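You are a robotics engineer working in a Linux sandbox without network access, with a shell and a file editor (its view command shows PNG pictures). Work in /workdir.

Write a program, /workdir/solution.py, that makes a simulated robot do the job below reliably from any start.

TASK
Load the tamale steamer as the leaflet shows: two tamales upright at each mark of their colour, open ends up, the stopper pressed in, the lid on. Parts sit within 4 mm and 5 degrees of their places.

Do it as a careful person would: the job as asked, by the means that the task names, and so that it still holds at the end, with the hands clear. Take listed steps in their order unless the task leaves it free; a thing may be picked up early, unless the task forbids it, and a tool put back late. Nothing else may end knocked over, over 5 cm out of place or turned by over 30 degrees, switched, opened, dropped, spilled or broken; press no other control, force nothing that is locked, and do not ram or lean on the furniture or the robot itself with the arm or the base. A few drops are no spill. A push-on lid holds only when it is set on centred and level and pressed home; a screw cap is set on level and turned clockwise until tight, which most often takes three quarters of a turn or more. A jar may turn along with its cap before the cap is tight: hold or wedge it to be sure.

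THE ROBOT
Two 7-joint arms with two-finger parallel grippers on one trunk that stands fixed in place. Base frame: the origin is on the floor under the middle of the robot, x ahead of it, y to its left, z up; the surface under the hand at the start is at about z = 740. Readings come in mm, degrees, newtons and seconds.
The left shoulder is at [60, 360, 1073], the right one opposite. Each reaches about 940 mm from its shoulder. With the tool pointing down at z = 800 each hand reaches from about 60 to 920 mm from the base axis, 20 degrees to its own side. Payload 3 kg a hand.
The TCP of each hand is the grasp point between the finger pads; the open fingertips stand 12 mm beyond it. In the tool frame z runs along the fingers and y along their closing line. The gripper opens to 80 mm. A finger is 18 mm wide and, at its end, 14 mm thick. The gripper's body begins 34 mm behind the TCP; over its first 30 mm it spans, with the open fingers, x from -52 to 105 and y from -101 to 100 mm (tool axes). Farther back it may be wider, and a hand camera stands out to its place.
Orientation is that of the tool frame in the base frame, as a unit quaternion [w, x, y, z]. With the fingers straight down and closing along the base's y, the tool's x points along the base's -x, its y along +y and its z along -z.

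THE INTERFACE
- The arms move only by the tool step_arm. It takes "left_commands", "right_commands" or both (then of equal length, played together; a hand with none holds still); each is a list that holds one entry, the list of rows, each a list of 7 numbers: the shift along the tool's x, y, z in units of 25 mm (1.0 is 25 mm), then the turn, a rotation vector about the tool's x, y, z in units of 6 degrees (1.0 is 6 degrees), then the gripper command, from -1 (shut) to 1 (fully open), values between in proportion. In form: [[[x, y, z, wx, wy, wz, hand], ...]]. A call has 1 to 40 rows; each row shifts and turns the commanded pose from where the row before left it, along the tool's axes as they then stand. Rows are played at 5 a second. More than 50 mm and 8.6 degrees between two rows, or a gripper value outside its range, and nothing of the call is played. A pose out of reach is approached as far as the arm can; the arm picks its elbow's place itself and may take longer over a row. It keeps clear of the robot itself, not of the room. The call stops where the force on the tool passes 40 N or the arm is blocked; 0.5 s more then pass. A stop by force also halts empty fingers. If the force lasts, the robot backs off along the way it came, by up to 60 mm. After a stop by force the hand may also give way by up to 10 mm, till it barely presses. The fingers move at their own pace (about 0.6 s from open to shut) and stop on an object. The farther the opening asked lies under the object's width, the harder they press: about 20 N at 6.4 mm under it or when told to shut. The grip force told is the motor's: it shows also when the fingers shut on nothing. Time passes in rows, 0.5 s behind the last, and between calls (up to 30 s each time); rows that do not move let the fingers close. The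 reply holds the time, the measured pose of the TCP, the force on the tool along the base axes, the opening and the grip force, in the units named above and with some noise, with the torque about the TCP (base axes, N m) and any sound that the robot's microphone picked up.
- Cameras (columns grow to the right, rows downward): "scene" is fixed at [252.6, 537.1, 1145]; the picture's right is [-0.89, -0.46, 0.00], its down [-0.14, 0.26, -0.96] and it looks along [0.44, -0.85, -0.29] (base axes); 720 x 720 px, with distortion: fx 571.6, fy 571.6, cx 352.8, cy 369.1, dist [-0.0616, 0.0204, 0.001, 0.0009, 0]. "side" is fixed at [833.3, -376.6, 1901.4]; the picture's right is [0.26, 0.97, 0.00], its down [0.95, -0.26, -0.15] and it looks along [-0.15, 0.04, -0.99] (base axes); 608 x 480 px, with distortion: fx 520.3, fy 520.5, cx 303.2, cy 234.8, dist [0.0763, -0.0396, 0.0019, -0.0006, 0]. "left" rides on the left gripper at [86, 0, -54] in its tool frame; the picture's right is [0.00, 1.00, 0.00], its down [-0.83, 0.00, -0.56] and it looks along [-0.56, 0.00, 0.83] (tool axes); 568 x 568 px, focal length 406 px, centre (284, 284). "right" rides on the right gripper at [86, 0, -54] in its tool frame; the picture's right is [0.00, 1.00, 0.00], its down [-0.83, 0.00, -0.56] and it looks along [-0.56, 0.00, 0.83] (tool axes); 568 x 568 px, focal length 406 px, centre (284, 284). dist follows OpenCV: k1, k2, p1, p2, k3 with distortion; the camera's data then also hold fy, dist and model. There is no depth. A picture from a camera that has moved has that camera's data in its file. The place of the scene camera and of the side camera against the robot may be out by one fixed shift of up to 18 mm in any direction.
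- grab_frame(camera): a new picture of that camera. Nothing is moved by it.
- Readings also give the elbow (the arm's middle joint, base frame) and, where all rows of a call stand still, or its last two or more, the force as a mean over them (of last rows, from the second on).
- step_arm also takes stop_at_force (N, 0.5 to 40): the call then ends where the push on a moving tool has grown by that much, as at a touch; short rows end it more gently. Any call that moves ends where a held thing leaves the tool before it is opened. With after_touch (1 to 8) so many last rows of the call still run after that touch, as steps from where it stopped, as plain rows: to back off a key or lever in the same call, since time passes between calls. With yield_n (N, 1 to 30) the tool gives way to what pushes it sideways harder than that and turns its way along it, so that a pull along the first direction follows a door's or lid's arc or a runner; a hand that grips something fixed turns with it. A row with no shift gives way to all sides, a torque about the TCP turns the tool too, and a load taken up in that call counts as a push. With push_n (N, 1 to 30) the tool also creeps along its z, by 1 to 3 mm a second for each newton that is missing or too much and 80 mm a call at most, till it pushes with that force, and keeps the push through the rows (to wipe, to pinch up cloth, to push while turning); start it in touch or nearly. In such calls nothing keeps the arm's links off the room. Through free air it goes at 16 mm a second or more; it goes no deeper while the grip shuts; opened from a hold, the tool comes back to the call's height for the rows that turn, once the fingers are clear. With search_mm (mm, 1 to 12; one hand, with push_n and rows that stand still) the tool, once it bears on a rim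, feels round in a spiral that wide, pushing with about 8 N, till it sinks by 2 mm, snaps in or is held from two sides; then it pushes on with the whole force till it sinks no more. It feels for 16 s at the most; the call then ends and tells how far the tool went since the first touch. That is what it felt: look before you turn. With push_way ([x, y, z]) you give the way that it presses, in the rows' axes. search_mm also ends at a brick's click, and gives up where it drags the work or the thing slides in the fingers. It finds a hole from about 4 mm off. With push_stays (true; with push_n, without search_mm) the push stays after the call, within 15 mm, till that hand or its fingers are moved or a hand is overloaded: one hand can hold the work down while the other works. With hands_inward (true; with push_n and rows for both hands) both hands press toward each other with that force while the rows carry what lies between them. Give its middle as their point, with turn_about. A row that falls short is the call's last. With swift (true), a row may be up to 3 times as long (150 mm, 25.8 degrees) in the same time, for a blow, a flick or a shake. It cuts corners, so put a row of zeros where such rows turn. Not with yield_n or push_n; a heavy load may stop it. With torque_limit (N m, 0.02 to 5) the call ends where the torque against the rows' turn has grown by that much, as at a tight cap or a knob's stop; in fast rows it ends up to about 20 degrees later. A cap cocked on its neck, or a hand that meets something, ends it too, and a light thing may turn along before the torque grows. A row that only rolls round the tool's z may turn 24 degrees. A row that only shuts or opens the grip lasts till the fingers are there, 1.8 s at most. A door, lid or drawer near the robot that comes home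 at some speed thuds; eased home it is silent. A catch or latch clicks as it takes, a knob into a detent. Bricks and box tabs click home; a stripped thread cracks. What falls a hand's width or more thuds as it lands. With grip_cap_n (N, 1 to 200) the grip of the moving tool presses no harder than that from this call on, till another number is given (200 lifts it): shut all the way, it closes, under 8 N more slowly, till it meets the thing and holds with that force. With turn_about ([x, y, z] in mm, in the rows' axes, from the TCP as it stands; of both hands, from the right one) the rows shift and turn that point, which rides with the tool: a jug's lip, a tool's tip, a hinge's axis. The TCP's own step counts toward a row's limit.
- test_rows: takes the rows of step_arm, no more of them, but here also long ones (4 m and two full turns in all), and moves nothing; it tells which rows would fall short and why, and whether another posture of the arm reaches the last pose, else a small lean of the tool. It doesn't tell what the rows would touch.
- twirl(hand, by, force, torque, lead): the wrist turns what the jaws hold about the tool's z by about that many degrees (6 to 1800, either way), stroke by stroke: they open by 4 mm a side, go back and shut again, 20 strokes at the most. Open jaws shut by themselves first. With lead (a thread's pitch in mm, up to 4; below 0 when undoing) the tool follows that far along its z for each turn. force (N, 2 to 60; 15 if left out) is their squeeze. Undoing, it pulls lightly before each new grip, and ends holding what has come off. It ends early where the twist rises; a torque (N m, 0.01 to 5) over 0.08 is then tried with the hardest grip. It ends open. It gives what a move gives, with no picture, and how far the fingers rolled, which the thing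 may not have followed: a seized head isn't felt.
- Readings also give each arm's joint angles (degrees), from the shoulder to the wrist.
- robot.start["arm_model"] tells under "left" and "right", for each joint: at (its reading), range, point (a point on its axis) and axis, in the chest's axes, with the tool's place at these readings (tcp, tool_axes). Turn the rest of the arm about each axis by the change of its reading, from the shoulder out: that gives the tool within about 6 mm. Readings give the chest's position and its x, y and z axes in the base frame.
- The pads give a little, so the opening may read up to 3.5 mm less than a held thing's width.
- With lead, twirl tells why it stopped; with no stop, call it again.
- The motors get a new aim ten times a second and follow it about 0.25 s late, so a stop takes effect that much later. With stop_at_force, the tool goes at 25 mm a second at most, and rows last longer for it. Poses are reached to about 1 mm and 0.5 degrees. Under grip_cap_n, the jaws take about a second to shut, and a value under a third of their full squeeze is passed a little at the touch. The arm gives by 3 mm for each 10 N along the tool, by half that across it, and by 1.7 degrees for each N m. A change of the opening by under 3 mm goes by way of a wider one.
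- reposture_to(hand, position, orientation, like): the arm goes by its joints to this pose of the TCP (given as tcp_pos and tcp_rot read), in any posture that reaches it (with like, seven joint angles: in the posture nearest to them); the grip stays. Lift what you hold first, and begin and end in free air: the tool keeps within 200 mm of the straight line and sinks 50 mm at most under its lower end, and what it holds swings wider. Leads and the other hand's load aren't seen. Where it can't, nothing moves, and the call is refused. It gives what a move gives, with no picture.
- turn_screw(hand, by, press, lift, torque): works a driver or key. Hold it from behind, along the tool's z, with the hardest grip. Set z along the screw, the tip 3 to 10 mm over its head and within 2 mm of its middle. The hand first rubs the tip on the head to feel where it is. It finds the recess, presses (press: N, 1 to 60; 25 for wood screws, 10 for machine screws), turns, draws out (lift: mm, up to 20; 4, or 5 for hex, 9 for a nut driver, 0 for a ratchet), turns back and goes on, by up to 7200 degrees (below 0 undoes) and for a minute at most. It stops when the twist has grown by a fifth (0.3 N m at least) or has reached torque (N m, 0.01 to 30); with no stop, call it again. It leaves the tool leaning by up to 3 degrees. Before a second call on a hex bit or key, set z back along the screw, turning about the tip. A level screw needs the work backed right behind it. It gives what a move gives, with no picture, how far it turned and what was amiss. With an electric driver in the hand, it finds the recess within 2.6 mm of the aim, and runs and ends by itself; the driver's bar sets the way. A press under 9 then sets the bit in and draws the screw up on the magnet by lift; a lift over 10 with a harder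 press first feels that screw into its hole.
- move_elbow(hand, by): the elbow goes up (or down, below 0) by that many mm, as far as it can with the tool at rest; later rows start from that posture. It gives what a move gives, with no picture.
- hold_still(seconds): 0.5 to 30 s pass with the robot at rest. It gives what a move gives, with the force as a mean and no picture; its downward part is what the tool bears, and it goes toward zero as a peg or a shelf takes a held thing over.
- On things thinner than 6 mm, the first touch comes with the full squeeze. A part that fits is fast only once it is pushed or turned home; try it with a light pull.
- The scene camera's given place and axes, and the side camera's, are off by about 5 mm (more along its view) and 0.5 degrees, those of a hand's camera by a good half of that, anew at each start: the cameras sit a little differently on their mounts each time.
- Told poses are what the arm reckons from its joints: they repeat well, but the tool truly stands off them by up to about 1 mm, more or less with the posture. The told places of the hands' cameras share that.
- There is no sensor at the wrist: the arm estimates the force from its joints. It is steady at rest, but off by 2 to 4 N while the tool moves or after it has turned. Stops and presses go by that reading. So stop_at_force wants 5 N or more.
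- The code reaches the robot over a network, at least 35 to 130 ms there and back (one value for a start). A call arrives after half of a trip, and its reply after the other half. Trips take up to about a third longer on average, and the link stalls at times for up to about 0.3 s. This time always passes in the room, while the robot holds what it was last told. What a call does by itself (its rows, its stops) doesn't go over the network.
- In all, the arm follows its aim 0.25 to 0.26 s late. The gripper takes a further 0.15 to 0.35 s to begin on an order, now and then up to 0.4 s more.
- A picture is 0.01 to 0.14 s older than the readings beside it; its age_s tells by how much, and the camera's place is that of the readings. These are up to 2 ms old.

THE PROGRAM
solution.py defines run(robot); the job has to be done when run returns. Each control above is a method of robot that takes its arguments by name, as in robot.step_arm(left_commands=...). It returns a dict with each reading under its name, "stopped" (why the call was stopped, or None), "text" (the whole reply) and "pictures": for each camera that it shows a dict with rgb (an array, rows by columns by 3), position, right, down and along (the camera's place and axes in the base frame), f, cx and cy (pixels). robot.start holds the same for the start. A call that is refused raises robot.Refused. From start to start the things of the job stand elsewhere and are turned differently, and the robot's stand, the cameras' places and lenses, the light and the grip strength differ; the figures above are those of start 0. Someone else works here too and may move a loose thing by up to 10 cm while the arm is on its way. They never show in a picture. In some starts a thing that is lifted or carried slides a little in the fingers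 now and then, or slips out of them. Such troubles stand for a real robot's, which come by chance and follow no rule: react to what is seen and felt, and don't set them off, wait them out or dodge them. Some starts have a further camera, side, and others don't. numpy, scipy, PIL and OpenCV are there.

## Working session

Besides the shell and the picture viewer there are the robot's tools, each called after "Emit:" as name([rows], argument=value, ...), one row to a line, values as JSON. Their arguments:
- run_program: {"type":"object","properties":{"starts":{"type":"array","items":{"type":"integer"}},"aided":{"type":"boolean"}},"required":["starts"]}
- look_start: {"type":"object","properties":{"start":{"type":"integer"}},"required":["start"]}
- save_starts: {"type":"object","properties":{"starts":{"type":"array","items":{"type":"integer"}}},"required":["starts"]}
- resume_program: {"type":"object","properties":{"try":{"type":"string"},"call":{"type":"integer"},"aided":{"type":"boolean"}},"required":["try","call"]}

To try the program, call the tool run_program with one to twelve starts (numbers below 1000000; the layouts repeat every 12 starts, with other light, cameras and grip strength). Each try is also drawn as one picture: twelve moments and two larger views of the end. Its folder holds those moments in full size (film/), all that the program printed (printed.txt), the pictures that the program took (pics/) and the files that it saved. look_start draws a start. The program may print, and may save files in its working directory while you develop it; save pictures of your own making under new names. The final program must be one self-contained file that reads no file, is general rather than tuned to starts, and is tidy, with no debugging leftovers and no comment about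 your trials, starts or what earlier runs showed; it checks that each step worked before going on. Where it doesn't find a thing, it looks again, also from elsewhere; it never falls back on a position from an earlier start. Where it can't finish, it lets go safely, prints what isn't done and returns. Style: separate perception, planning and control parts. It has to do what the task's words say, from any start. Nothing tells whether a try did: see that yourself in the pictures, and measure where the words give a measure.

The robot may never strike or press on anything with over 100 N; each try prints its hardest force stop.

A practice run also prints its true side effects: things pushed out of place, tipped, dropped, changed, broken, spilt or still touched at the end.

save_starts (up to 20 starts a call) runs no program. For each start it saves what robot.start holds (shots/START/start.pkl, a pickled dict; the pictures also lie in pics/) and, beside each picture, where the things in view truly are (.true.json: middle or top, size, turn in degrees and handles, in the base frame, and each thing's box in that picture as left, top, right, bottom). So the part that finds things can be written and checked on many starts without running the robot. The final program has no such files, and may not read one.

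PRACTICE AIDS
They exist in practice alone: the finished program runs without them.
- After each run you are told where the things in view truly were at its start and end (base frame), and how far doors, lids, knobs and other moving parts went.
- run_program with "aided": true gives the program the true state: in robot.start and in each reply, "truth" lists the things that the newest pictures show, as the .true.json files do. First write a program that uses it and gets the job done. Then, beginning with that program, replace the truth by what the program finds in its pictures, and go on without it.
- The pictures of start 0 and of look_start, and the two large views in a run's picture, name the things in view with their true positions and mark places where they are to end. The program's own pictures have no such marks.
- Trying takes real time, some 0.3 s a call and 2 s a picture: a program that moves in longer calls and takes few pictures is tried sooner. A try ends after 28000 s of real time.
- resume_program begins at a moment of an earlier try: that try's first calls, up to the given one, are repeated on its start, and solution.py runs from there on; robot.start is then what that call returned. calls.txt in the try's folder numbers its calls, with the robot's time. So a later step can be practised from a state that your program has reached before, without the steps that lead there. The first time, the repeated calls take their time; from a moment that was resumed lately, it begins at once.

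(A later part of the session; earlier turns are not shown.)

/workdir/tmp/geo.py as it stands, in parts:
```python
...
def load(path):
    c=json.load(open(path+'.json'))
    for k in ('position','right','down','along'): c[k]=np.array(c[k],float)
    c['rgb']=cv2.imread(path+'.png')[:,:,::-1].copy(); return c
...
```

Emit:
run_program(starts=[14,16,21], aided=true)

```text
start 14: the program ran to its end; ended at 297 s after 195 calls; force stops 1, the hardest at 41 N; side effects: none; picture: runs/008_start14/film.png
truly, at the start (base frame, mm): steaming rack middle [459.0, -214.0, 769.0], turned 179.0 degrees; wide divider middle [617.0, 116.0, 788.0], turned -36.0 degrees; narrow divider middle [645.0, 155.0, 788.0], turned -36.0 degrees; banana leaf tamale middle [539.0, -436.0, 760.0], turned -92.0 degrees; banana leaf tamale middle [663.0, -518.0, 760.0], turned -96.0 degrees; corn husk tamale middle [534.0, -506.0, 760.0], turned -93.0 degrees; corn husk tamale middle [524.0, -645.0, 760.0], turned -95.0 degrees; banana leaf tamale middle [529.0, -574.0, 760.0], turned -92.0 degrees; banana leaf tamale middle [653.0, -656.0, 760.0], turned -96.0 degrees; corn husk tamale middle [669.0, -446.0, 760.0], turned -93.0 degrees; corn husk tamale middle [659.0, -586.0, 760.0], turned -95.0 degrees; steamer lid middle [852.0, -1.0, 766.0], turned -89.0 degrees; filler stopper middle [551.0, -51.0, 754.0], turned 46.0 degrees; divider holder middle [631.0, 136.0, 751.0], turned -36.0 degrees
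truly, at the end (base frame, mm): wide divider middle [766.0, -239.0, 816.0], turned -90.0 degrees; narrow divider middle [766.0, -239.0, 816.0], turned 180.0 degrees; banana leaf tamale middle [539.0, -436.0, 760.0], turned -92.0 degrees; banana leaf tamale middle [663.0, -518.0, 760.0], turned -96.0 degrees; corn husk tamale middle [534.0, -506.0, 760.0], turned -93.0 degrees; corn husk tamale middle [524.0, -645.0, 760.0], turned -95.0 degrees; banana leaf tamale middle [462.0, -52.0, 756.0], turned -49.0 degrees; banana leaf tamale middle [653.0, -656.0, 760.0], turned -96.0 degrees; corn husk tamale middle [669.0, -446.0, 760.0], turned -93.0 degrees; corn husk tamale middle [659.0, -586.0, 760.0], turned -95.0 degrees; steamer lid middle [852.0, -1.0, 766.0], turned -89.0 degrees; filler stopper middle [640.0, -239.0, 792.0], turned -64.0 degrees; corn hopper middle [650.0, 370.0, 767.0], turned -90.0 degrees; tamale tray middle [595.0, -546.0, 746.0], turned -94.0 degrees

start 16: the program crashed; ended at 287 s after 188 calls; force stops 2, the hardest at 40 N; side effects: none; picture: runs/008_start16/film.png
truly, at the start (base frame, mm): steaming rack middle [655.0, -5.0, 769.0], turned -90.0 degrees; wide divider middle [708.0, 138.0, 788.0], turned 16.0 degrees; narrow divider middle [695.0, 185.0, 788.0], turned 16.0 degrees; banana leaf tamale middle [595.0, -448.0, 760.0], turned -103.0 degrees; banana leaf tamale middle [702.0, -552.0, 760.0], turned -107.0 degrees; corn husk tamale middle [577.0, -516.0, 760.0], turned -104.0 degrees; corn husk tamale middle [542.0, -651.0, 760.0], turned -106.0 degrees; banana leaf tamale middle [560.0, -582.0, 760.0], turned -103.0 degrees; banana leaf tamale middle [667.0, -685.0, 760.0], turned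 -107.0 degrees; corn husk tamale middle [721.0, -482.0, 760.0], turned -104.0 degrees; corn husk tamale middle [685.0, -618.0, 760.0], turned -106.0 degrees; steamer lid middle [891.0, -18.0, 766.0], turned -89.0 degrees; filler stopper middle [584.0, -160.0, 754.0], turned 157.0 degrees; mill crank middle [547.0, 493.0, 777.0], turned -87.0 degrees; crank nut middle [545.0, 380.0, 748.0], turned -90.0 degrees; bearing bush middle [610.0, 495.0, 751.0], turned -90.0 degrees
truly, at the end (base frame, mm): steaming rack middle [766.0, -240.0, 773.0], turned -90.0 degrees; wide divider middle [766.0, -241.0, 816.0], turned -90.0 degrees; narrow divider middle [766.0, -240.0, 816.0], turned -180.0 degrees; banana leaf tamale middle [595.0, -448.0, 760.0], turned -103.0 degrees; banana leaf tamale middle [702.0, -552.0, 760.0], turned -107.0 degrees; corn husk tamale middle [577.0, -516.0, 760.0], turned -104.0 degrees; corn husk tamale middle [542.0, -651.0, 760.0], turned -106.0 degrees; banana leaf tamale middle [460.0, -47.0, 756.0], turned -49.0 degrees; banana leaf tamale middle [667.0, -685.0, 760.0], turned -107.0 degrees; corn husk tamale middle [721.0, -482.0, 760.0], turned -104.0 degrees; corn husk tamale middle [685.0, -618.0, 760.0], turned -106.0 degrees; steamer lid middle [891.0, -18.0, 766.0], turned -89.0 degrees; filler stopper middle [639.0, -240.0, 793.0], turned -153.0 degrees; divider holder middle [701.0, 161.0, 751.0], turned 16.0 degrees; steamer pot middle [747.0, -240.0, 820.0], turned -90.0 degrees; corn hopper middle [650.0, 370.0, 767.0], turned -90.0 degrees
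! 287.2 [ 536.5   41.5 1009.5] ['stopped in row 3 (right hand): the force on the tool passed its limit at 40 N (the readings are from after the stop) (hand on the other arm); the commanded pose is now the measured one']
Traceback (most recent call last):
  File "solution.py", line 75, in step
    try: f(*a)
         ~^^^^
  File "solution.py", line 115, in tamale
    R=tool(y+90,-40); g=p+rot(Z,y+90)[:,0]*10+Z*2; r.g=.5; r.go((g+Z*40,R)); r.go((g,R),v=5,stop_at_force=8); print(r.jaws(0))
                                                           ~~~~^^^^^^^^^^^^
  File "solution.py", line 35, in go
    s.aim=p,R; st=s.play(out+[[0]*6]*rest,**kw)
                  ~~~~~~^^^^^^^^^^^^^^^^^^^^^^^
  File "solution.py", line 26, in play
    if 'as was asked' not in r['stopped']: raise Lost(r['stopped'])
                                           ^^^^^^^^^^^^^^^^^^^^^^^^
<run_path>.Lost: stopped in row 3 (left hand): the force on the tool passed its limit at 40 N (the readings are from after the stop) (hand on the other arm); the commanded pose is now the measured one

During handling of the above exception, another exception occurred:

Traceback (most recent call last):
  File "solution.py", line 137, in run
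    if step(tamale,name,p,d,side): pickle.dump(LOG,open('log.pkl','wb')); print('\n'*2500); return
       ~~~~^^^^^^^^^^^^^^^^^^^^^^
  File "solution.py", line 81, in step
    for a in (l,r): a.jaws(80); a.go((a.pose()[0]*A(1,1,0)+Z*1020,a.pose()[1])); a.look('lost'); a.home()
                                                                                                 ~~~~~~^^
  File "solution.py", line 48, in home
    p=A(420,-400 if s.h=='right' else 360,1100); s.go((p,DOWN))
                                                 ~~~~^^^^^^^^^^
  File "solution.py", line 35, in go
    s.aim=p,R; st=s.play(out+[[0]*6]*rest,**kw)
                  ~~~~~~^^^^^^^^^^^^^^^^^^^^^^^
  File "solution.py", line 26, in play
    if 'as was asked' not in r['stopped']: raise Lost(r['stopped'])
                                           ^^^^^^^^^^^^^^^^^^^^^^^^
<run_path>.Lost: stopped in row 3 (right hand): the force on the tool passed its limit at 40 N (the readings are from after the stop) (hand on the other arm); the commanded pose is now the measured one

start 21: the program ran to its end; ended at 292 s after 194 calls; force stops 1, the hardest at 40 N; side effects: none; picture: runs/008_start21/film.png
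truly, at the start (base frame, mm): steaming rack middle [396.0, -89.0, 769.0], turned -1.0 degrees; wide divider middle [818.0, 134.0, 788.0], turned 9.0 degrees; narrow divider middle [811.0, 181.0, 788.0], turned 9.0 degrees; banana leaf tamale middle [613.0, -451.0, 760.0], turned -102.0 degrees; banana leaf tamale middle [721.0, -552.0, 760.0], turned -106.0 degrees; corn husk tamale middle [596.0, -518.0, 760.0], turned -103.0 degrees; corn husk tamale middle [562.0, -654.0, 760.0], turned -105.0 degrees; banana leaf tamale middle [580.0, -584.0, 760.0], turned -102.0 degrees; banana leaf tamale middle [688.0, -686.0, 760.0], turned -106.0 degrees; corn husk tamale middle [739.0, -483.0, 760.0], turned -103.0 degrees; corn husk tamale middle [705.0, -618.0, 760.0], turned -105.0 degrees; steamer lid middle [875.0, -20.0, 766.0], turned -90.0 degrees; filler stopper middle [589.0, -360.0, 754.0], turned 59.0 degrees; steamer pot middle [747.0, -240.0, 820.0], turned -90.0 degrees; tamale tray middle [650.0, -568.0, 746.0], turned -104.0 degrees
truly, at the end (base frame, mm): steaming rack middle [767.0, -240.0, 773.0], turned -1.0 degrees; wide divider middle [765.0, -239.0, 816.0], turned -90.0 degrees; narrow divider middle [765.0, -239.0, 816.0], turned -180.0 degrees; banana leaf tamale middle [613.0, -451.0, 760.0], turned -102.0 degrees; banana leaf tamale middle [721.0, -552.0, 760.0], turned -106.0 degrees; corn husk tamale middle [596.0, -518.0, 760.0], turned -103.0 degrees; corn husk tamale middle [562.0, -654.0, 760.0], turned -105.0 degrees; banana leaf tamale middle [460.0, -51.0, 756.0], turned -50.0 degrees; banana leaf tamale middle [688.0, -686.0, 760.0], turned -106.0 degrees; corn husk tamale middle [739.0, -483.0, 760.0], turned -103.0 degrees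; corn husk tamale middle [705.0, -618.0, 760.0], turned -105.0 degrees; steamer lid middle [875.0, -20.0, 766.0], turned -90.0 degrees; filler stopper middle [639.0, -240.0, 792.0], turned 30.0 degrees; crank nut middle [545.0, 380.0, 748.0], turned -90.0 degrees; mill crank middle [547.0, 493.0, 777.0], turned -87.0 degrees; corn hopper middle [650.0, 370.0, 767.0], turned -90.0 degrees
```

```bash
cd /workdir; for r in 008 009 010; do echo == $r; grep -E 'DEV|!!|LOST|off|unseen|^\[\(' runs/$r*/printed.txt | cut -c1-200 | head -25; done
```

```text
== 008
runs/008_start14/printed.txt:   !! 61.8 [ 637.4 -239.4  803. ] ['heard: snap']
runs/008_start14/printed.txt:   off right [ 637.6 -239.7  798. ] [-0.2  0.3  5. ] 0.7 touch [19.0, 36.0, 0.6, 132.4, 28.7, -25.2, -10.5]
runs/008_start14/printed.txt:   !! 267.9 [462.8 -49.8 808.1] ['right hand out of reach, approached as far as the arm can: row 21 (row 21: the arm would meet the other arm; short by 3.0 mm and 0.0 degr
runs/008_start14/printed.txt:   off right [460. -20. 772.] [  2.8 -29.8  36.1] 4.2  [33.7, 21.9, 3.5, 134.9, -3.8, 23.7, -0.5]
runs/008_start14/printed.txt:   off right [460. -20. 761.] [  3.2 -30.6  47.2] 4.2  [33.6, 21.8, 3.5, 135.0, -3.8, 23.6, -0.5]
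runs/008_start14/printed.txt:   !! 277.1 [456.6 -29.8 890.3] ['stopped in row 3 (left hand): the force on the tool passed its limit at 41 N (the readings are from after the stop) (hand on the other ar
runs/008_start14/printed.txt:LOST tamale stopped in row 3 (left hand): the force on the tool passed its limit at 41 N (the readings are from after the stop) (hand on the other arm); the commanded pose
runs/008_start14/printed.txt:[('banana leaf tamale', [539.0, -436.0, 760.0], -92.0, 90), ('banana leaf tamale', [663.0, -518.0, 760.0], -96.0, 90), ('banana leaf tamale', [462.0, -52.0, 756.0], -49.0,
runs/008_start14/printed.txt:   off left [ 541.5   11.8 1020. ] [-0.2 -0.3 -7.5] 2.1  [-53.6, 62.6, 83.8, 132.6, -26.4, 18.4, -55.0]
runs/008_start14/printed.txt:   off left [ 420.  360. 1100.] [2.8 0.1 9.9] 2.2  [-133.2, 44.2, 141.1, 143.3, -25.4, 77.2, 23.9]
runs/008_start16/printed.txt:   off right [ 637.6 -239.7  798. ] [-0.4 -0.3  6.9] 0.6 touch [53.6, 47.9, -50.0, 129.2, -45.1, -28.9, 73.9]
runs/008_start16/printed.txt:wide_hand [520.0, -3.0, 892.0] -90.0 0 ('DEV', [0.0, -3.0, 2.0])
runs/008_start16/printed.txt:   !! 269.3 [460.4 -47.  809.7] ['right hand out of reach, approached as far as the arm can: row 23 (row 23: the arm would meet the other arm; short by 28.0 mm and 4.0 deg
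runs/008_start16/printed.txt:   off right [460. -20. 772.] [  0.4 -27.   37.7] 4.4  [31.9, 21.6, 5.5, 135.1, -4.8, 23.6, 0.8]
runs/008_start16/printed.txt:   off right [460. -20. 761.] [  0.4 -27.2  48.8] 4.4  [31.9, 21.6, 5.5, 135.1, -4.8, 23.7, 0.9]
runs/008_start16/printed.txt:   off right [460. -20. 910.] [ -4.3  -8.8 -16.8] 3.1  [31.2, 11.8, 8.5, 132.2, -1.5, 38.9, -3.1]
runs/008_start16/printed.txt:tam_lying [460.0, -47.0, 756.0] -49.0 90 ('DEV', [0.0, -27.0, 0.0])
runs/008_start16/printed.txt:   !! 280.2 [460.  -26.2 886.8] ['right hand out of reach, approached as far as the arm can: row 2 (row 2: the arm would meet the other arm; short by 15.0 mm and 6.0 degre
runs/008_start16/printed.txt:LOST tamale stopped in row 3 (left hand): the force on the tool passed its limit at 40 N (the readings are from after the stop) (hand on the other arm); the commanded pose
runs/008_start16/printed.txt:[('banana leaf tamale', [595.0, -448.0, 760.0], -103.0, 90), ('banana leaf tamale', [702.0, -552.0, 760.0], -107.0, 90), ('banana leaf tamale', [460.0, -47.0, 756.0], -49.
runs/008_start16/printed.txt:   !! 285.2 [ 544.4   15.3 1000.5] ['left hand out of reach, approached as far as the arm can: row 2 (row 2: the arm would meet the other arm; short by 10.0 mm and 0.0 deg
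runs/008_start16/printed.txt:   off left [ 544.1   14.4 1020. ] [  0.3   0.9 -19.5] 2.2  [-54.2, 76.1, 84.2, 129.4, -48.9, 26.8, -41.7]
runs/008_start16/printed.txt:   !! 287.2 [ 536.5   41.5 1009.5] ['stopped in row 3 (right hand): the force on the tool passed its limit at 40 N (the readings are from after the stop) (hand on the othe
runs/008_start21/printed.txt:   !! 51.4 [ 638.4 -240.   802.8] ['heard: snap']
runs/008_start21/printed.txt:   off right [ 637.6 -239.7  798. ] [ 0.8 -0.3  4.8] 0.2  [11.5, 36.6, 9.8, 130.5, 38.3, -26.0, -22.8]
== 009
== 010grep: runs/009*/printed.txt: No such file or directory
grep: runs/010*/printed.txt: No such file or directory
```

```bash
cd /workdir && ls && ls runs tmp && cat tmp/base.py && cat tmp/quick.py
```

```text
pics
runs
shots
solution.py
start0
tmp
runs:
002_start0
003_start1
004_start1
005_start1
006_start1
007_start0
008_start14
008_start16
008_start21

tmp:
a.py
base.py
cal.py
data.py
geo.py
m.png
m2.png
mont.py
ov.py
ov_left0.png
ov_left1.png
ov_right0.png
ov_right1.png
ov_scene0.png
ov_scene1.png
ov_side0.png
ov_side1.png
quick.py
import numpy as np, cv2, pickle, json
from scipy.spatial.transform import Rotation as Rot

def quat2R(q): return Rot.from_quat([q[1],q[2],q[3],q[0]]).as_matrix()
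def R2quat(R):
    q=Rot.from_matrix(R).as_quat(); return [float(q[3]),float(q[0]),float(q[1]),float(q[2])]
def unit(v): v=np.asarray(v,float); return v/np.linalg.norm(v)
def rot(axis,deg): return Rot.from_rotvec(unit(axis)*np.radians(deg)).as_matrix()
DOWN=np.array([[-1.,0,0],[0,1,0],[0,0,-1]])
def tool(yaw,pitch=0,roll=0):
    # pitch>0: fingers tilt forward (away from the camera side)
    return rot([0,0,1],yaw)@rot([0,1,0],-pitch)@DOWN@rot([0,0,1],roll)
CAM=np.array([86.,0,-54]); ALONG=np.array([-0.5636,0,0.826])
def view_pose(target,dist,R):
    return np.asarray(target,float)-R@(ALONG*dist+CAM)
class Bot:
    def __init__(s,robot):
        s.r=robot; s.last=robot.start; s.grip={'left':1.,'right':1.}
    def pose(s,h): return np.array(s.last[h+'_tcp_pos'],float),quat2R(s.last[h+'_tcp_rot'])
    def rows(s,h,way,v=45,w=8,start=None):
        p,R=start or s.pose(h); out=[]
        for q,Q in way:
            q=np.asarray(q,float)
            rv=Rot.from_matrix(R.T@Q).as_rotvec()
            n=max(1,int(np.ceil(max(np.linalg.norm(q-p)/v,np.degrees(np.linalg.norm(rv))/w))))
            for i in range(n):
                Ri=R@Rot.from_rotvec(rv*i/n).as_matrix()
                out.append([*(Ri.T@(q-p)/n/25),*(np.degrees(rv)/n/6),s.grip[h]])
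            p,R=q,Q
        return [[float(x) for x in r] for r in out]
    def play(s,h,rows,**kw):
        for i in range(0,len(rows),40):
            s.last=s.r.step_arm(**{h+'_commands':[rows[i:i+40]]},**kw)
            if s.last['stopped']: print('STOP',s.last['stopped'][:75]); break
        return s.last
    def go(s,h,way,v=45,w=8,**kw):
        r=s.play(h,s.rows(h,way,v,w),**kw)
        p,R=s.pose(h)
        print('go',h,np.round(way[-1][0],1),'err',np.round(p-way[-1][0],1),round(np.degrees(Rot.from_matrix(R.T@way[-1][1]).magnitude()),2),'q',r[h+'_joint angles'],'F',r[h+'_ft_force'],'t',r['t'])
        return r
    def jaws(s,h,g,n=1,**kw):
        s.grip[h]=g
        r=s.play(h,[[0,0,0,0,0,0,g]]*n,**kw)
        print('jaws',h,r[h+'_finger_gap'],r[h+'_finger_force'],r[h+'_ft_force'])
        return r
    def snap(s,cam,name=None):
        r=s.r.grab_frame(camera=cam)
        p=r['pictures'][cam]
        if name: pickle.dump((p,r.get('truth')),open(name+'.pkl','wb'))
        return r
def truth(r,name): return [t for t in r['truth'] if name in t['name']]
def show(r,name):
    for t in truth(r,name): print('   T',t['name'],t['centre'],t['yaw'],t['tilt'],t['foot_top_z'])
def gap(mm): return mm/40-1
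Z=np.array([0,0,1.])
def fine(b,h,p,R,n=2):
    for i in range(n):
        b.play(h,b.rows(h,[(p,R)])+[[0,0,0,0,0,0,b.grip[h]]]*2)
        q,Q=b.pose(h); print('  fine',np.round(q-p,2),np.round(np.degrees(Rot.from_matrix(Q@R.T).as_rotvec()),2),b.last[h+'_ft_force'],b.last[h+'_joint angles'] if i==0 else '')
def extra(r):
    return [l for l in r['text'].split('\n') if not l.startswith(('left_','right_','chest','t:','truth'))and 'joints allow' not in l and 'stopped in' not in l]
import numpy as np, cv2, pickle
from scipy.spatial.transform import Rotation as Rot
np.set_printoptions(precision=1,suppress=True)
def quat2R(q): return Rot.from_quat([q[1],q[2],q[3],q[0]]).as_matrix()
def R2quat(R):
    q=Rot.from_matrix(R).as_quat(); return [float(q[3]),float(q[0]),float(q[1]),float(q[2])]
def unit(v): v=np.asarray(v,float); return v/np.linalg.norm(v)
def rot(axis,deg): return Rot.from_rotvec(unit(axis)*np.radians(deg)).as_matrix()
DOWN=np.array([[-1.,0,0],[0,1,0],[0,0,-1]]); Z=np.array([0,0,1.]); A=lambda *a:np.array(a,float)
def tool(yaw,pitch=0): return rot(Z,yaw)@rot([0,1,0],-pitch)@DOWN
CAM=np.array([86.,0,-54]); ALONG=np.array([-0.5636,0,0.826])
def view(target,dist,R): return np.asarray(target,float)-R@(ALONG*dist+CAM),R
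LOG=[]
class Lost(Exception): pass
class Arm:
    def __init__(s,robot,h):
        s.r=robot; s.h=h; s.last=robot.start; s.g=1.; s.aim=s.pose()
    def pose(s): return np.array(s.last[s.h+'_tcp_pos'],float),quat2R(s.last[s.h+'_tcp_rot'])
    def play(s,rows,**kw):
        for i in range(0,len(rows),40):
            s.last=r=s.r.step_arm(**{s.h+'_commands':[[[float(x) for x in r]+[s.g] for r in rows[i:i+40]]]},**kw)
            ex=[l for l in r['text'].split('\n') if not l.startswith(('left_','right_','chest','t:','truth'))and 'joints allow' not in l and 'as was asked' not in l and 'stops so far' not in l]
            if ex: print('   !!',r['t'],s.pose()[0],ex)
            if r['stopped']:
                s.aim=s.pose()
                if 'as was asked' not in r['stopped']: raise Lost(r['stopped'])
                return True
    def go(s,*way,v=40,w=8,rest=0,**kw):
        p,R=s.pose(); out=[]
        for q,Q in way:
            q=np.array(q,float); rv=Rot.from_matrix(R.T@Q).as_rotvec()
            n=max(1,int(np.ceil(max(np.linalg.norm(q-p)/v,np.degrees(np.linalg.norm(rv))/w))))
            for i in range(n): out.append([*((R@Rot.from_rotvec(rv*i/n).as_matrix()).T@(q-p)/n/25),*(np.degrees(rv)/n/6)])
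            p,R=q,Q
        s.aim=p,R; st=s.play(out+[[0]*6]*rest,**kw)
        e=s.pose()[0]-p; a=np.degrees(Rot.from_matrix(R.T@s.pose()[1]).magnitude())
        if np.linalg.norm(e)>4.5 or a>1.5: print('   off',s.h,p,e,round(a,1),'touch' if st else '',s.last[s.h+'_joint angles'])
        if np.linalg.norm(e)>4 or a>2: s.aim=s.pose()
        return st
    def trim(s):
        for i in range(3):
            p,R=s.pose(); e=R.T@(s.aim[0]-p); a=np.degrees(Rot.from_matrix(R.T@s.aim[1]).as_rotvec())
            if np.linalg.norm(e)<.6 and np.linalg.norm(a)<.35: break
            s.play([[*(e*.6/25),*(a*.6/6)],[0]*6])
    def jaws(s,mm):
        s.g=mm/40-1; s.play([[0]*6]); return s.last[s.h+'_finger_gap']
    def home(s):
        p=A(420,-400 if s.h=='right' else 360,1100); s.go((p,DOWN))
        if abs(s.last[s.h+'_joint angles'][2])>35:
            s.last=s.r.reposture_to(hand=s.h,position=list(p),orientation=R2quat(DOWN),like=[0,-33,0,145,0,65,0]); s.aim=s.pose(); print('   repost',s.last[s.h+'_joint angles'],s.aim[0])
    def look(s,label,name=None,near=None):
        s.play([[0]*6]); r=s.r.grab_frame(camera=s.h)
        LOG.append(dict(label=label,cam=s.h,truth=r['truth'],read={k:v for k,v in s.last.items() if k.startswith(('left_','right_'))}))
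        if name:
            T=[t for t in r['truth'] if name in t['name']]
            if not T: print('   unseen',label); raise Lost('unseen')
            t=min(T,key=lambda t:0 if near is None else np.linalg.norm(t['centre']-near))
            print(label,t['centre'],t['yaw'],t['tilt'],'' if near is None else ('DEV' if np.linalg.norm(t['centre']-near)>3.5 else 'dev',(t['centre']-near).round(1).tolist()))
            return np.array(t['centre']),t['yaw']
def run(robot):
    r=Arm(robot,'right'); l=Arm(robot,'left'); T0=robot.start['truth']
    first=lambda n:[(np.array(t['centre']),t['yaw']) for t in T0 if n in t['name']]
    l.go((A(400,250,1100),DOWN)); l.look('survey')
    r.go((A(400,-550,1100),DOWN)); r.look('survey'); r.go((A(400,-150,1100),DOWN)); r.look('survey')
    r.go((A(720,-260,1030),DOWN))
    def pot(label):
        c,y=r.look(label,'pot'); return A(c[0]+18.3,c[1]+.3,0)
    c=pot('potrough')
    for yaw in (-70,0,90,160):
        r.go((c+Z*1020-rot(Z,yaw)[:,0]*25,tool(yaw))); r.look('cal')
    r.go((c+Z*1020,tool(60)))
    def potlook(label):
        r.g=1; r.go((c+A(-25,0,1020),tool(0))); return pot(label)
    def step(f,*a):
        try: f(*a)
        except Lost as e:
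            print('LOST',f.__name__,e); robot.hold_still(seconds=2)
            for cam in ('side','scene'):
                q=robot.grab_frame(camera=cam); LOG.append(dict(label='lost',cam=cam,truth=q['truth']))
            print([(t['name'],t['centre'],t['yaw'],t['tilt']) for t in LOG[-2]['truth'] if (a[0] if a else f.__name__) in t['name']])
            for a in (l,r): a.jaws(80); a.go((a.pose()[0]*A(1,1,0)+Z*1020,a.pose()[1])); a.look('lost'); a.home()
            return True
    def inspect(label,name,off):
        s=A(540,-150,1020); r.go((s,tool(0)),v=30); r.look(label+'_own'); l.go(view(A(540,-150,930),250,tool(-90,56))); p,_=l.look(label+'_insp',name,s+off); return p-r.pose()[0]
    def stopper():
        r.home(); p,_=first('stopper')[0]
        r.go((p+Z*200,tool(0)),(p+Z*110,tool(0))); p,_=r.look('stopper_hover','stopper',p)
        rk=first('rack')[0][0]; tm=[x[0] for x in first('tamale')]
        def clear(y):
            R=tool(y,35); P=[p+R@x for x in (A(100,0,-50),A(0,95,-40),A(0,-95,-40),A(-50,0,-42),A(0,0,-150))]
            return min([40]+[np.linalg.norm((x-o)[:2])-rad for x in P for o,rad in [(c,135)]]+[np.linalg.norm((P[0]-o)[:2])-rad for o,rad in [(rk,90)]+[(t,70) for t in tm]]+[np.linalg.norm((x-rk)[:2])-20 for x in P])
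        y=max((90,110,70,130,50,-50,150,30,-30,0),key=clear); R=tool(y,35); g=p+Z*11-rot(Z,y)[:,0]*1.7; print('yaw',y,clear(y))
        r.g=.2; r.go((g+Z*90,R)); r.look('stopper_pre','stopper',p); r.go((g+Z*30,R)); r.go((g,R),v=5,stop_at_force=8); print(r.jaws(0))
        Q=tool(0,35); f=c+A(-127.7,0,804)
        r.go((g+Z*80,R),(f+A(-70,0,50),Q),(f+A(-20,0,30),Q),v=30); r.look('stopper_own','stopper',f+A(-18.3,0,19)); r.go((f+Z*20,Q),rest=1); r.trim()
        r.go((f-Z*6,Q),v=1.5,stop_at_force=14); r.jaws(40); r.go((f+A(-50,0,50),Q)); r.look('stopper_done','stopper',c+A(-126,0,793)); r.go((f+A(-100,0,120),tool(0,10)));r.look('stopper_done')
    def rack():
        r.g=1; r.home(); p,_=first('rack')[0]; R=tool(45)
        r.go((p+Z*250,R),(p+Z*150,R)); p,_=r.look('rack_hover','rack',p); g=p+Z*27
        r.g=.2; r.go((g+Z*30,R)); r.go((g,R),v=5,stop_at_force=8); print(r.jaws(0)); r.look('rack_own'); r.go((g+Z*200,R),v=30)
        inspect('rack','rack',-Z*27); r.go((c+Z*975,R),v=30,rest=1); r.trim(); r.look('rack_own','rack',c+Z*948); r.go((c+Z*866,R),v=4,stop_at_force=7); r.jaws(30); r.go((c+Z*950,R)); potlook('pot_rack'); r.look('rack_done','rack',c+Z*773)
    def divider(name,yaw):
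        r.g=1; r.home(); l.g=1; l.home(); p,y=first(name)[0]
        l.go(view(p,300,tool(-50,10))); l.look(name+'_rack'); l.go(view(p,260,tool(y+35,10))); p,y=l.look(name+'_rack',name,p)
        g=p-rot(Z,y)[:,0]*70+Z*27; R=tool(y,40); l.g=-.4; l.go((g+Z*70,R)); l.look(name+'_pre',name,p); l.go((g+Z*35,R)); l.go((g,R),v=5,stop_at_force=8); print(l.jaws(0))
        l.go((g+Z*50,R),v=10); m=A(520,0,890); R=tool(-90,40); l.go((g+Z*100,l.aim[1]),(m+A(0,70,27),R),v=30)
        r.go(view(m,230,tool(30,10))); p,_=r.look(name+'_hand',name,m); g=p+Z*37; Q=tool(90); r.g=-.25
        r.go((g+A(0,-30,70),Q),(g+Z*25,Q)); r.go((g,Q),v=5,stop_at_force=8); print(r.jaws(0)); l.jaws(40); l.g=1; l.go((m+A(0,200,60),R))
        r.go((g+A(0,-100,90),Q),v=30); off=inspect(name,name,-Z*37); Q=tool(yaw); q=c-rot(Z,yaw)[:,0]*off[0]
        r.go((q+Z*1000,Q),v=30,rest=1); r.trim(); r.look(name+'_own',name,c+Z*963); r.go((q+Z*866,Q),v=3.5,stop_at_force=7); r.jaws(14); r.go((q+Z*950,Q)); potlook('pot_'+name); r.look(name+'_done',name,c+Z*816)
    def tamale(name,p,diag,side):
        r.g=1; r.home(); r.go((p+Z*150,tool(0))); p,y=r.look('tam_tray',name,p); R=tool(y+90); g=p+Z*6; r.g=.35
        r.go((g+Z*40,R)); r.go((g,R),v=5,stop_at_force=8); print(r.jaws(0)); s=A(460,-20,760); Q=tool(45)
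        r.go((g+Z*55,R),(A(480,-380,820),R),(s+Z*50,Q),(s+Z*12,Q),v=30); r.go((s+Z,Q),v=2,stop_at_force=6); r.jaws(80); r.go((s+Z*150,Q)); p,y=r.look('tam_lying',name,s-Z*4)
        R=tool(y+90,-40); g=p+rot(Z,y+90)[:,0]*10+Z*2; r.g=.5; r.go((g+Z*40,R)); r.go((g,R),v=5,stop_at_force=8); print(r.jaws(0))
        s=A(460,-20,802); Q=tool(115,50); r.go((g+Z*70,R),(s+Z*40,tool(80,5)),(s+Z*12,Q)); r.go((s-Z*3,Q),v=2,stop_at_force=5); r.jaws(80)
        r.go((s-Q[:,2]*50,Q),(s+Z*110,tool(115,0))); r.look('tam_stand',name,s-Z*10); R=tool(25); r.go((s+Z*130,R)); p,y=r.look('tam_stand',name,s-Z*10)
        R=tool(y); g=p+Z*48; r.g=.3; r.go((g+Z*25,R),(g,R),v=15,rest=1); r.trim(); print(r.jaws(0)); r.look('tam_own'); r.go((g+Z*180,R),v=30)
        if side>0 and diag<90: inspect('tam',name,-Z*48)
        Q=tool((diag+90)%180-90); q=c+rot(Z,diag)@A(58,23.5*side,0); r.go((q+Z*1015,Q),v=30,rest=1); r.trim(); r.look('tam_own',name,q+Z*967)
        r.go((q+Z*884,Q),v=5,stop_at_force=7,rest=1); r.trim(); r.go((q+Z*874,Q),v=1.5,stop_at_force=5); r.jaws(r.last['right_finger_gap']+3.6); r.go((q+Z*910,Q),v=6); r.go((q+Z*960,Q))
        potlook('pot_tam'); r.go((c+A(0,-25,1020),tool(90))); r.look('tam_done',name,q+Z*828)
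    def lid():
        r.home(); l.home(); p,_=first('lid')[0]
        for i in range(4):
            l.g=1; l.go((A(720,60,960),tool(-25,10))); p,_=l.look('lid_far','lid',p); far=np.linalg.norm(p[:2]-[60,360])
            if far<858: break
            R=tool(-25,30); g=p+A(-72,12,34); l.g=-1; l.go((g+Z*20,R),(g-Z*10,R)); l.go((g-Z*45,R),v=2,stop_at_force=6); g=l.pose()[0]
            l.go(*[(g,R)]*5,(g+unit([-6,1,0])*(far-840),R),v=4,push_n=8,push_way=list(R.T@-Z)); l.aim=l.pose(); l.go((l.pose()[0]+Z*60,R))
        R=tool(-27,30); g=p+Z*20; l.g=.4; l.go((g+A(-30,15,50),R),(g+Z*25,R)); l.go((g,R),v=5,stop_at_force=8); print(l.jaws(0)); s=A(560,-20,786); Q=tool(-60,30)
        l.go((g+A(-5,3,45),R),v=10); l.go((A(720,30,835),R),(s+Z*45,Q),(s+Z*10,Q),v=25); l.go((s-Z*3,Q),v=2,stop_at_force=6); l.jaws(80); l.go((s+Z*150,Q)); l.home()
        p=s-Z*20; R=tool(45); r.go((p+Z*250,R),(p+Z*170,R)); p,_=r.look('lid_hover','lid',p); g=p+Z*20; r.g=.3; r.go((g+Z*25,R)); r.go((g,R),v=5,stop_at_force=8,rest=1); r.trim(); print(r.jaws(0)); r.look('lid_own')
        r.go((g+Z*200,R),v=25); inspect('lid','lid',-Z*20); r.go((c+Z*1000,R),(c+Z*960,R),v=25,rest=1); r.trim(); r.look('lid_own','lid',c+Z*940); r.go((c+Z*925,R),v=1.5,stop_at_force=10); r.jaws(80); r.go((c+Z*1000,R),(c+A(-40,0,1060),DOWN)); r.look('lid_done','lid',c+Z*920); r.home(); l.home()
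    step(stopper); step(rack); step(divider,'wide',90); step(divider,'narrow',0)
    for name,diags in (('banana',(-45,135)),('corn husk',(45,225))):
        for (p,_),(d,side) in zip(sorted(first(name),key=lambda t:t[0][0]),[(d,s) for d in diags for s in (1,-1)]):
            if step(tamale,name,p,d,side): pickle.dump(LOG,open('log.pkl','wb')); print('\n'*2500); return
            r.go((r.aim[0]*A(1,1,0)+Z*1020,r.aim[1])); 
    step(lid)
    pickle.dump(LOG,open('log.pkl','wb')); print('\n'*2500)
```

```bash
cd /workdir && cat tmp/geo.py tmp/cal.py tmp/data.py tmp/mont.py; nproc; free -g
```

```text
import numpy as np, cv2, json
def load(path):
    c=json.load(open(path+'.json'))
    for k in ('position','right','down','along'): c[k]=np.array(c[k],float)
    c['rgb']=cv2.imread(path+'.png')[:,:,::-1].copy(); return c
def ray(c,u,v):
    d=c['along']+c['right']*(u-c['cx'])/c['f']+c['down']*(v-c['cy'])/c['f']; return d/np.linalg.norm(d)
def onz(c,u,v,z):
    d=ray(c,u,v); return c['position']+d*(z-c['position'][2])/d[2]
def onplane(c,u,v,p,n):
    d=ray(c,u,v); return c['position']+d*np.dot(np.array(p)-c['position'],n)/np.dot(d,n)
def proj(c,P):
    d=np.asarray(P,float)-c['position']; z=d@c['along']
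    return np.stack([c['cx']+c['f']*(d@c['right'])/z,c['cy']+c['f']*(d@c['down'])/z],-1)
def tri(obs):
    A=np.zeros((3,3));b=np.zeros(3)
    for c,u,v in obs:
        d=ray(c,u,v); M=np.eye(3)-np.outer(d,d); A+=M; b+=M@c['position']
    return np.linalg.solve(A,b)
def ortho(c,o,ex,ey,w,h,s):
    X,Y=np.meshgrid(np.arange(int(w*s))/s,np.arange(int(h*s))/s)
    P=np.array(o)+X[...,None]*np.array(ex)+Y[...,None]*np.array(ey)
    uv=proj(c,P).astype(np.float32)
    return cv2.remap(c['rgb'],uv[...,0],uv[...,1],cv2.INTER_CUBIC)[:,:,::-1].copy()
def grid(im,s,x0,y0,step=10,sx=1,sy=1):
    o=im.copy()
    for k in range(0,int(im.shape[1]/s)+1,step):
        cv2.line(o,(int(k*s),0),(int(k*s),im.shape[0]),(255,0,255),1)
    for k in range(0,int(im.shape[0]/s)+1,step):
        cv2.line(o,(0,int(k*s)),(im.shape[1],int(k*s)),(255,0,255),1)
    o=cv2.addWeighted(im,0.75,o,0.25,0)
    for k in range(0,int(im.shape[1]/s)+1,step*2): cv2.putText(o,str(x0+sx*k),(int(k*s),10),0,0.35,(255,0,0),1)
    for k in range(0,int(im.shape[0]/s)+1,step*2): cv2.putText(o,str(y0+sy*k),(0,int(k*s)),0,0.35,(255,0,0),1)
    return o
from geo import *
from scipy.spatial.transform import Rotation as Rot
from scipy.optimize import least_squares
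from scipy import ndimage as ni
np.set_printoptions(precision=2,suppress=True,linewidth=160)
def fix(c,e):
    M=np.stack([c['right'],c['down'],c['along']],1); d=dict(c)
    d['position']=c['position']+M@e[:3]; M=M@Rot.from_rotvec(np.radians(e[3:6])).as_matrix()
    d['right'],d['down'],d['along']=M.T
    if len(e)>6: d['f']=c['f']+e[6]
    return d
def edges(g,uv,n,w):
    t=np.arange(-w,w+.01,.25); S=uv[:,None]+n[:,None]*t[None,:,None]
    pr=ni.map_coordinates(g,[S[...,1],S[...,0]],order=1,mode='nearest')
    d=ni.gaussian_filter1d(pr,3,axis=1,order=1); k=d.argmax(1)
    ok=(S>2).all((1,2))&(S<565).all((1,2))&(d.max(1)>1)
    return uv+n*t[k][:,None],ok
a=np.radians(np.arange(0,360,2.)); U=np.stack([np.cos(a),np.sin(a),0*a],1)
def calib(V,c0,free=False):
    x=np.array([0,0,0,0,0,0,0,*c0,96.5,900,743.]); x0=x.copy()
    sig=np.array([3,3,3,.3,.3,.3,5 if free else .01,99,99,3,3 if free else .01,3])
    for w in (20,8,3):
        obs=[]
        for v in V:
            c=fix(v,x[:7]); g=v['rgb'].mean(2)
            for zi,sg in ((10,1),(11,-1)):
                P=np.array([x[7],x[8],x[zi]])+x[9]*U; uv=proj(c,P); T=proj(c,P+np.cross([0,0,1],U)*.1)-uv
                n=np.stack([T[:,1],-T[:,0]],1); n/=np.linalg.norm(n,axis=1)[:,None]; n*=np.sign(((proj(c,P+U)-uv)*n).sum(1))[:,None]*sg
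                e,ok=edges(g,uv,n,w); obs.append((v,zi,e[ok],n[ok],U[ok]))
        def res(x): return np.concatenate([((proj(fix(v,x[:7]),np.array([x[7],x[8],x[zi]])+x[9]*u)-e)*n).sum(1) for v,zi,e,n,u in obs]+[(x-x0)/sig*.3])
        r=least_squares(res,x,loss='cauchy',f_scale=w/8); x=r.x
    print(x,np.median(abs(r.fun))); return x
if __name__=='__main__':
    P='../runs/003_start1/pics/'
    V=[load(P+n+'_right') for n in ('042','044','047','049')]
    calib(V[:3],(763,-240),True); calib(V[3:],(765,-239)); x=calib(V[:3],(763,-240))
    W=[fix(v,x[:7]) for v in V]; C=np.array([x[7],x[8],0])
    def T(*o):
        p=tri([(W[i],u%568,v) for i,u,v in o])-C; print(p)
    T((0,481,220),(1,833,368)); T((0,271,372),(1,631,216)); T((0,286,372),(1,637,234));T((0,270,362),(1,650,216)); T((1,1043,216),(2,1566,28))
    T((0,430,326),(1,683,325)); T((0,438,345),(1,675,344)); T((0,371,366),(1,745,364)); T((0,375,387),(1,742,385)); T((0,272,280),(1,703,159))
    s=fix(load(P+'035_right'),x[:7]); r=fix(load(P+'037_right'),x[:7])
    i1=grid(ortho(s,[600,-270,788],[0,1,0],[1,0,0],60,80,7),7,-270,600)
    i2=grid(ortho(s,[430,-342,768],[0,1,0],[1,0,0],60,80,7),7,-342,430)
    i3=grid(ortho(r,[410,-177,773],[0,1,0],[1,0,0],186.7,186.7,3),3,-177,410)
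    cv2.imwrite('m.png',np.hstack([i1,i2,i3]))
import pickle,glob,os,numpy as np
from geo import load
def shots(run,label=None):
    d=glob.glob(f'/workdir/runs/{int(run):03d}_*')[0]
    L=pickle.load(open(d+'/log.pkl','rb'))
    F=[f[:-4] for f in sorted(glob.glob(d+'/pics/*.png'),key=lambda f:int(os.path.basename(f).split('_')[0])) if not os.path.basename(f).startswith('000')]
    F=F[len(F)-len(L):]
    for e,f in zip(L,F):
        assert f.endswith(e['cam']),(f,e['cam'],len(F),len(L))
        e['file']=f
    return [e for e in L if label is None or e['label'] in label.split(',')]
def tr(e,name): return [t for t in e['truth'] if name in t['name']]
import sys,cv2,numpy as np
# mont.py out cols scale files...
out,cols,sc=sys.argv[1],int(sys.argv[2]),float(sys.argv[3])
ims=[]
for f in sys.argv[4:]:
    im=cv2.imread(f); 
    if ims: im=cv2.resize(im,ims[0].shape[1::-1],interpolation=cv2.INTER_CUBIC if sc>=1 else cv2.INTER_AREA)
    else: im=cv2.resize(im,None,fx=sc,fy=sc,interpolation=cv2.INTER_CUBIC if sc>=1 else cv2.INTER_AREA)
    cv2.putText(im,f.split('/')[-1][:-4],(5,15),0,0.5,(0,0,255),1); ims.append(im)
while len(ims)%cols: ims.append(ims[0]*0)
cv2.imwrite(out,np.vstack([np.hstack(ims[i:i+cols]) for i in range(0,len(ims),cols)]))
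2
               total        used        free      shared  buff/cache   available
Mem:               3           0           3           0           0           3
Swap:              0           0           0
```

```bash
cd /workdir/tmp && cat > data.py <<'EOF'
import pickle,glob,os,numpy as np
from geo import load
def shots(run,label=None):
    d='/workdir/runs/'+run
    L=pickle.load(open(d+'/log.pkl','rb'))
    F=[f[:-4] for f in sorted(glob.glob(d+'/pics/*.png'),key=lambda f:int(os.path.basename(f).split('_')[0])) if not os.path.basename(f).startswith('000')]
    F=F[len(F)-len(L):]
    for e,f in zip(L,F):
        assert f.endswith(e['cam']),(f,e['cam'],len(F),len(L))
        e['file']=f
    return [e for e in L if label is None or e['label'] in label.split(',')]
def tr(e,name): return [t for t in e['truth'] if name in t['name']]
if __name__=='__main__':
    import sys
    for r in sys.argv[1].split(','):
        print(' '.join(e['file']+'.png' for e in shots(r,sys.argv[2])))
EOF
python3 mont.py m.png 3 1 $(python3 data.py 007_start0,008_start14,008_start21 survey); python3 mont.py m2.png 2 1 ../start0/pics/000_{scene,side,left,right}.png
```

```text
(no output)
```

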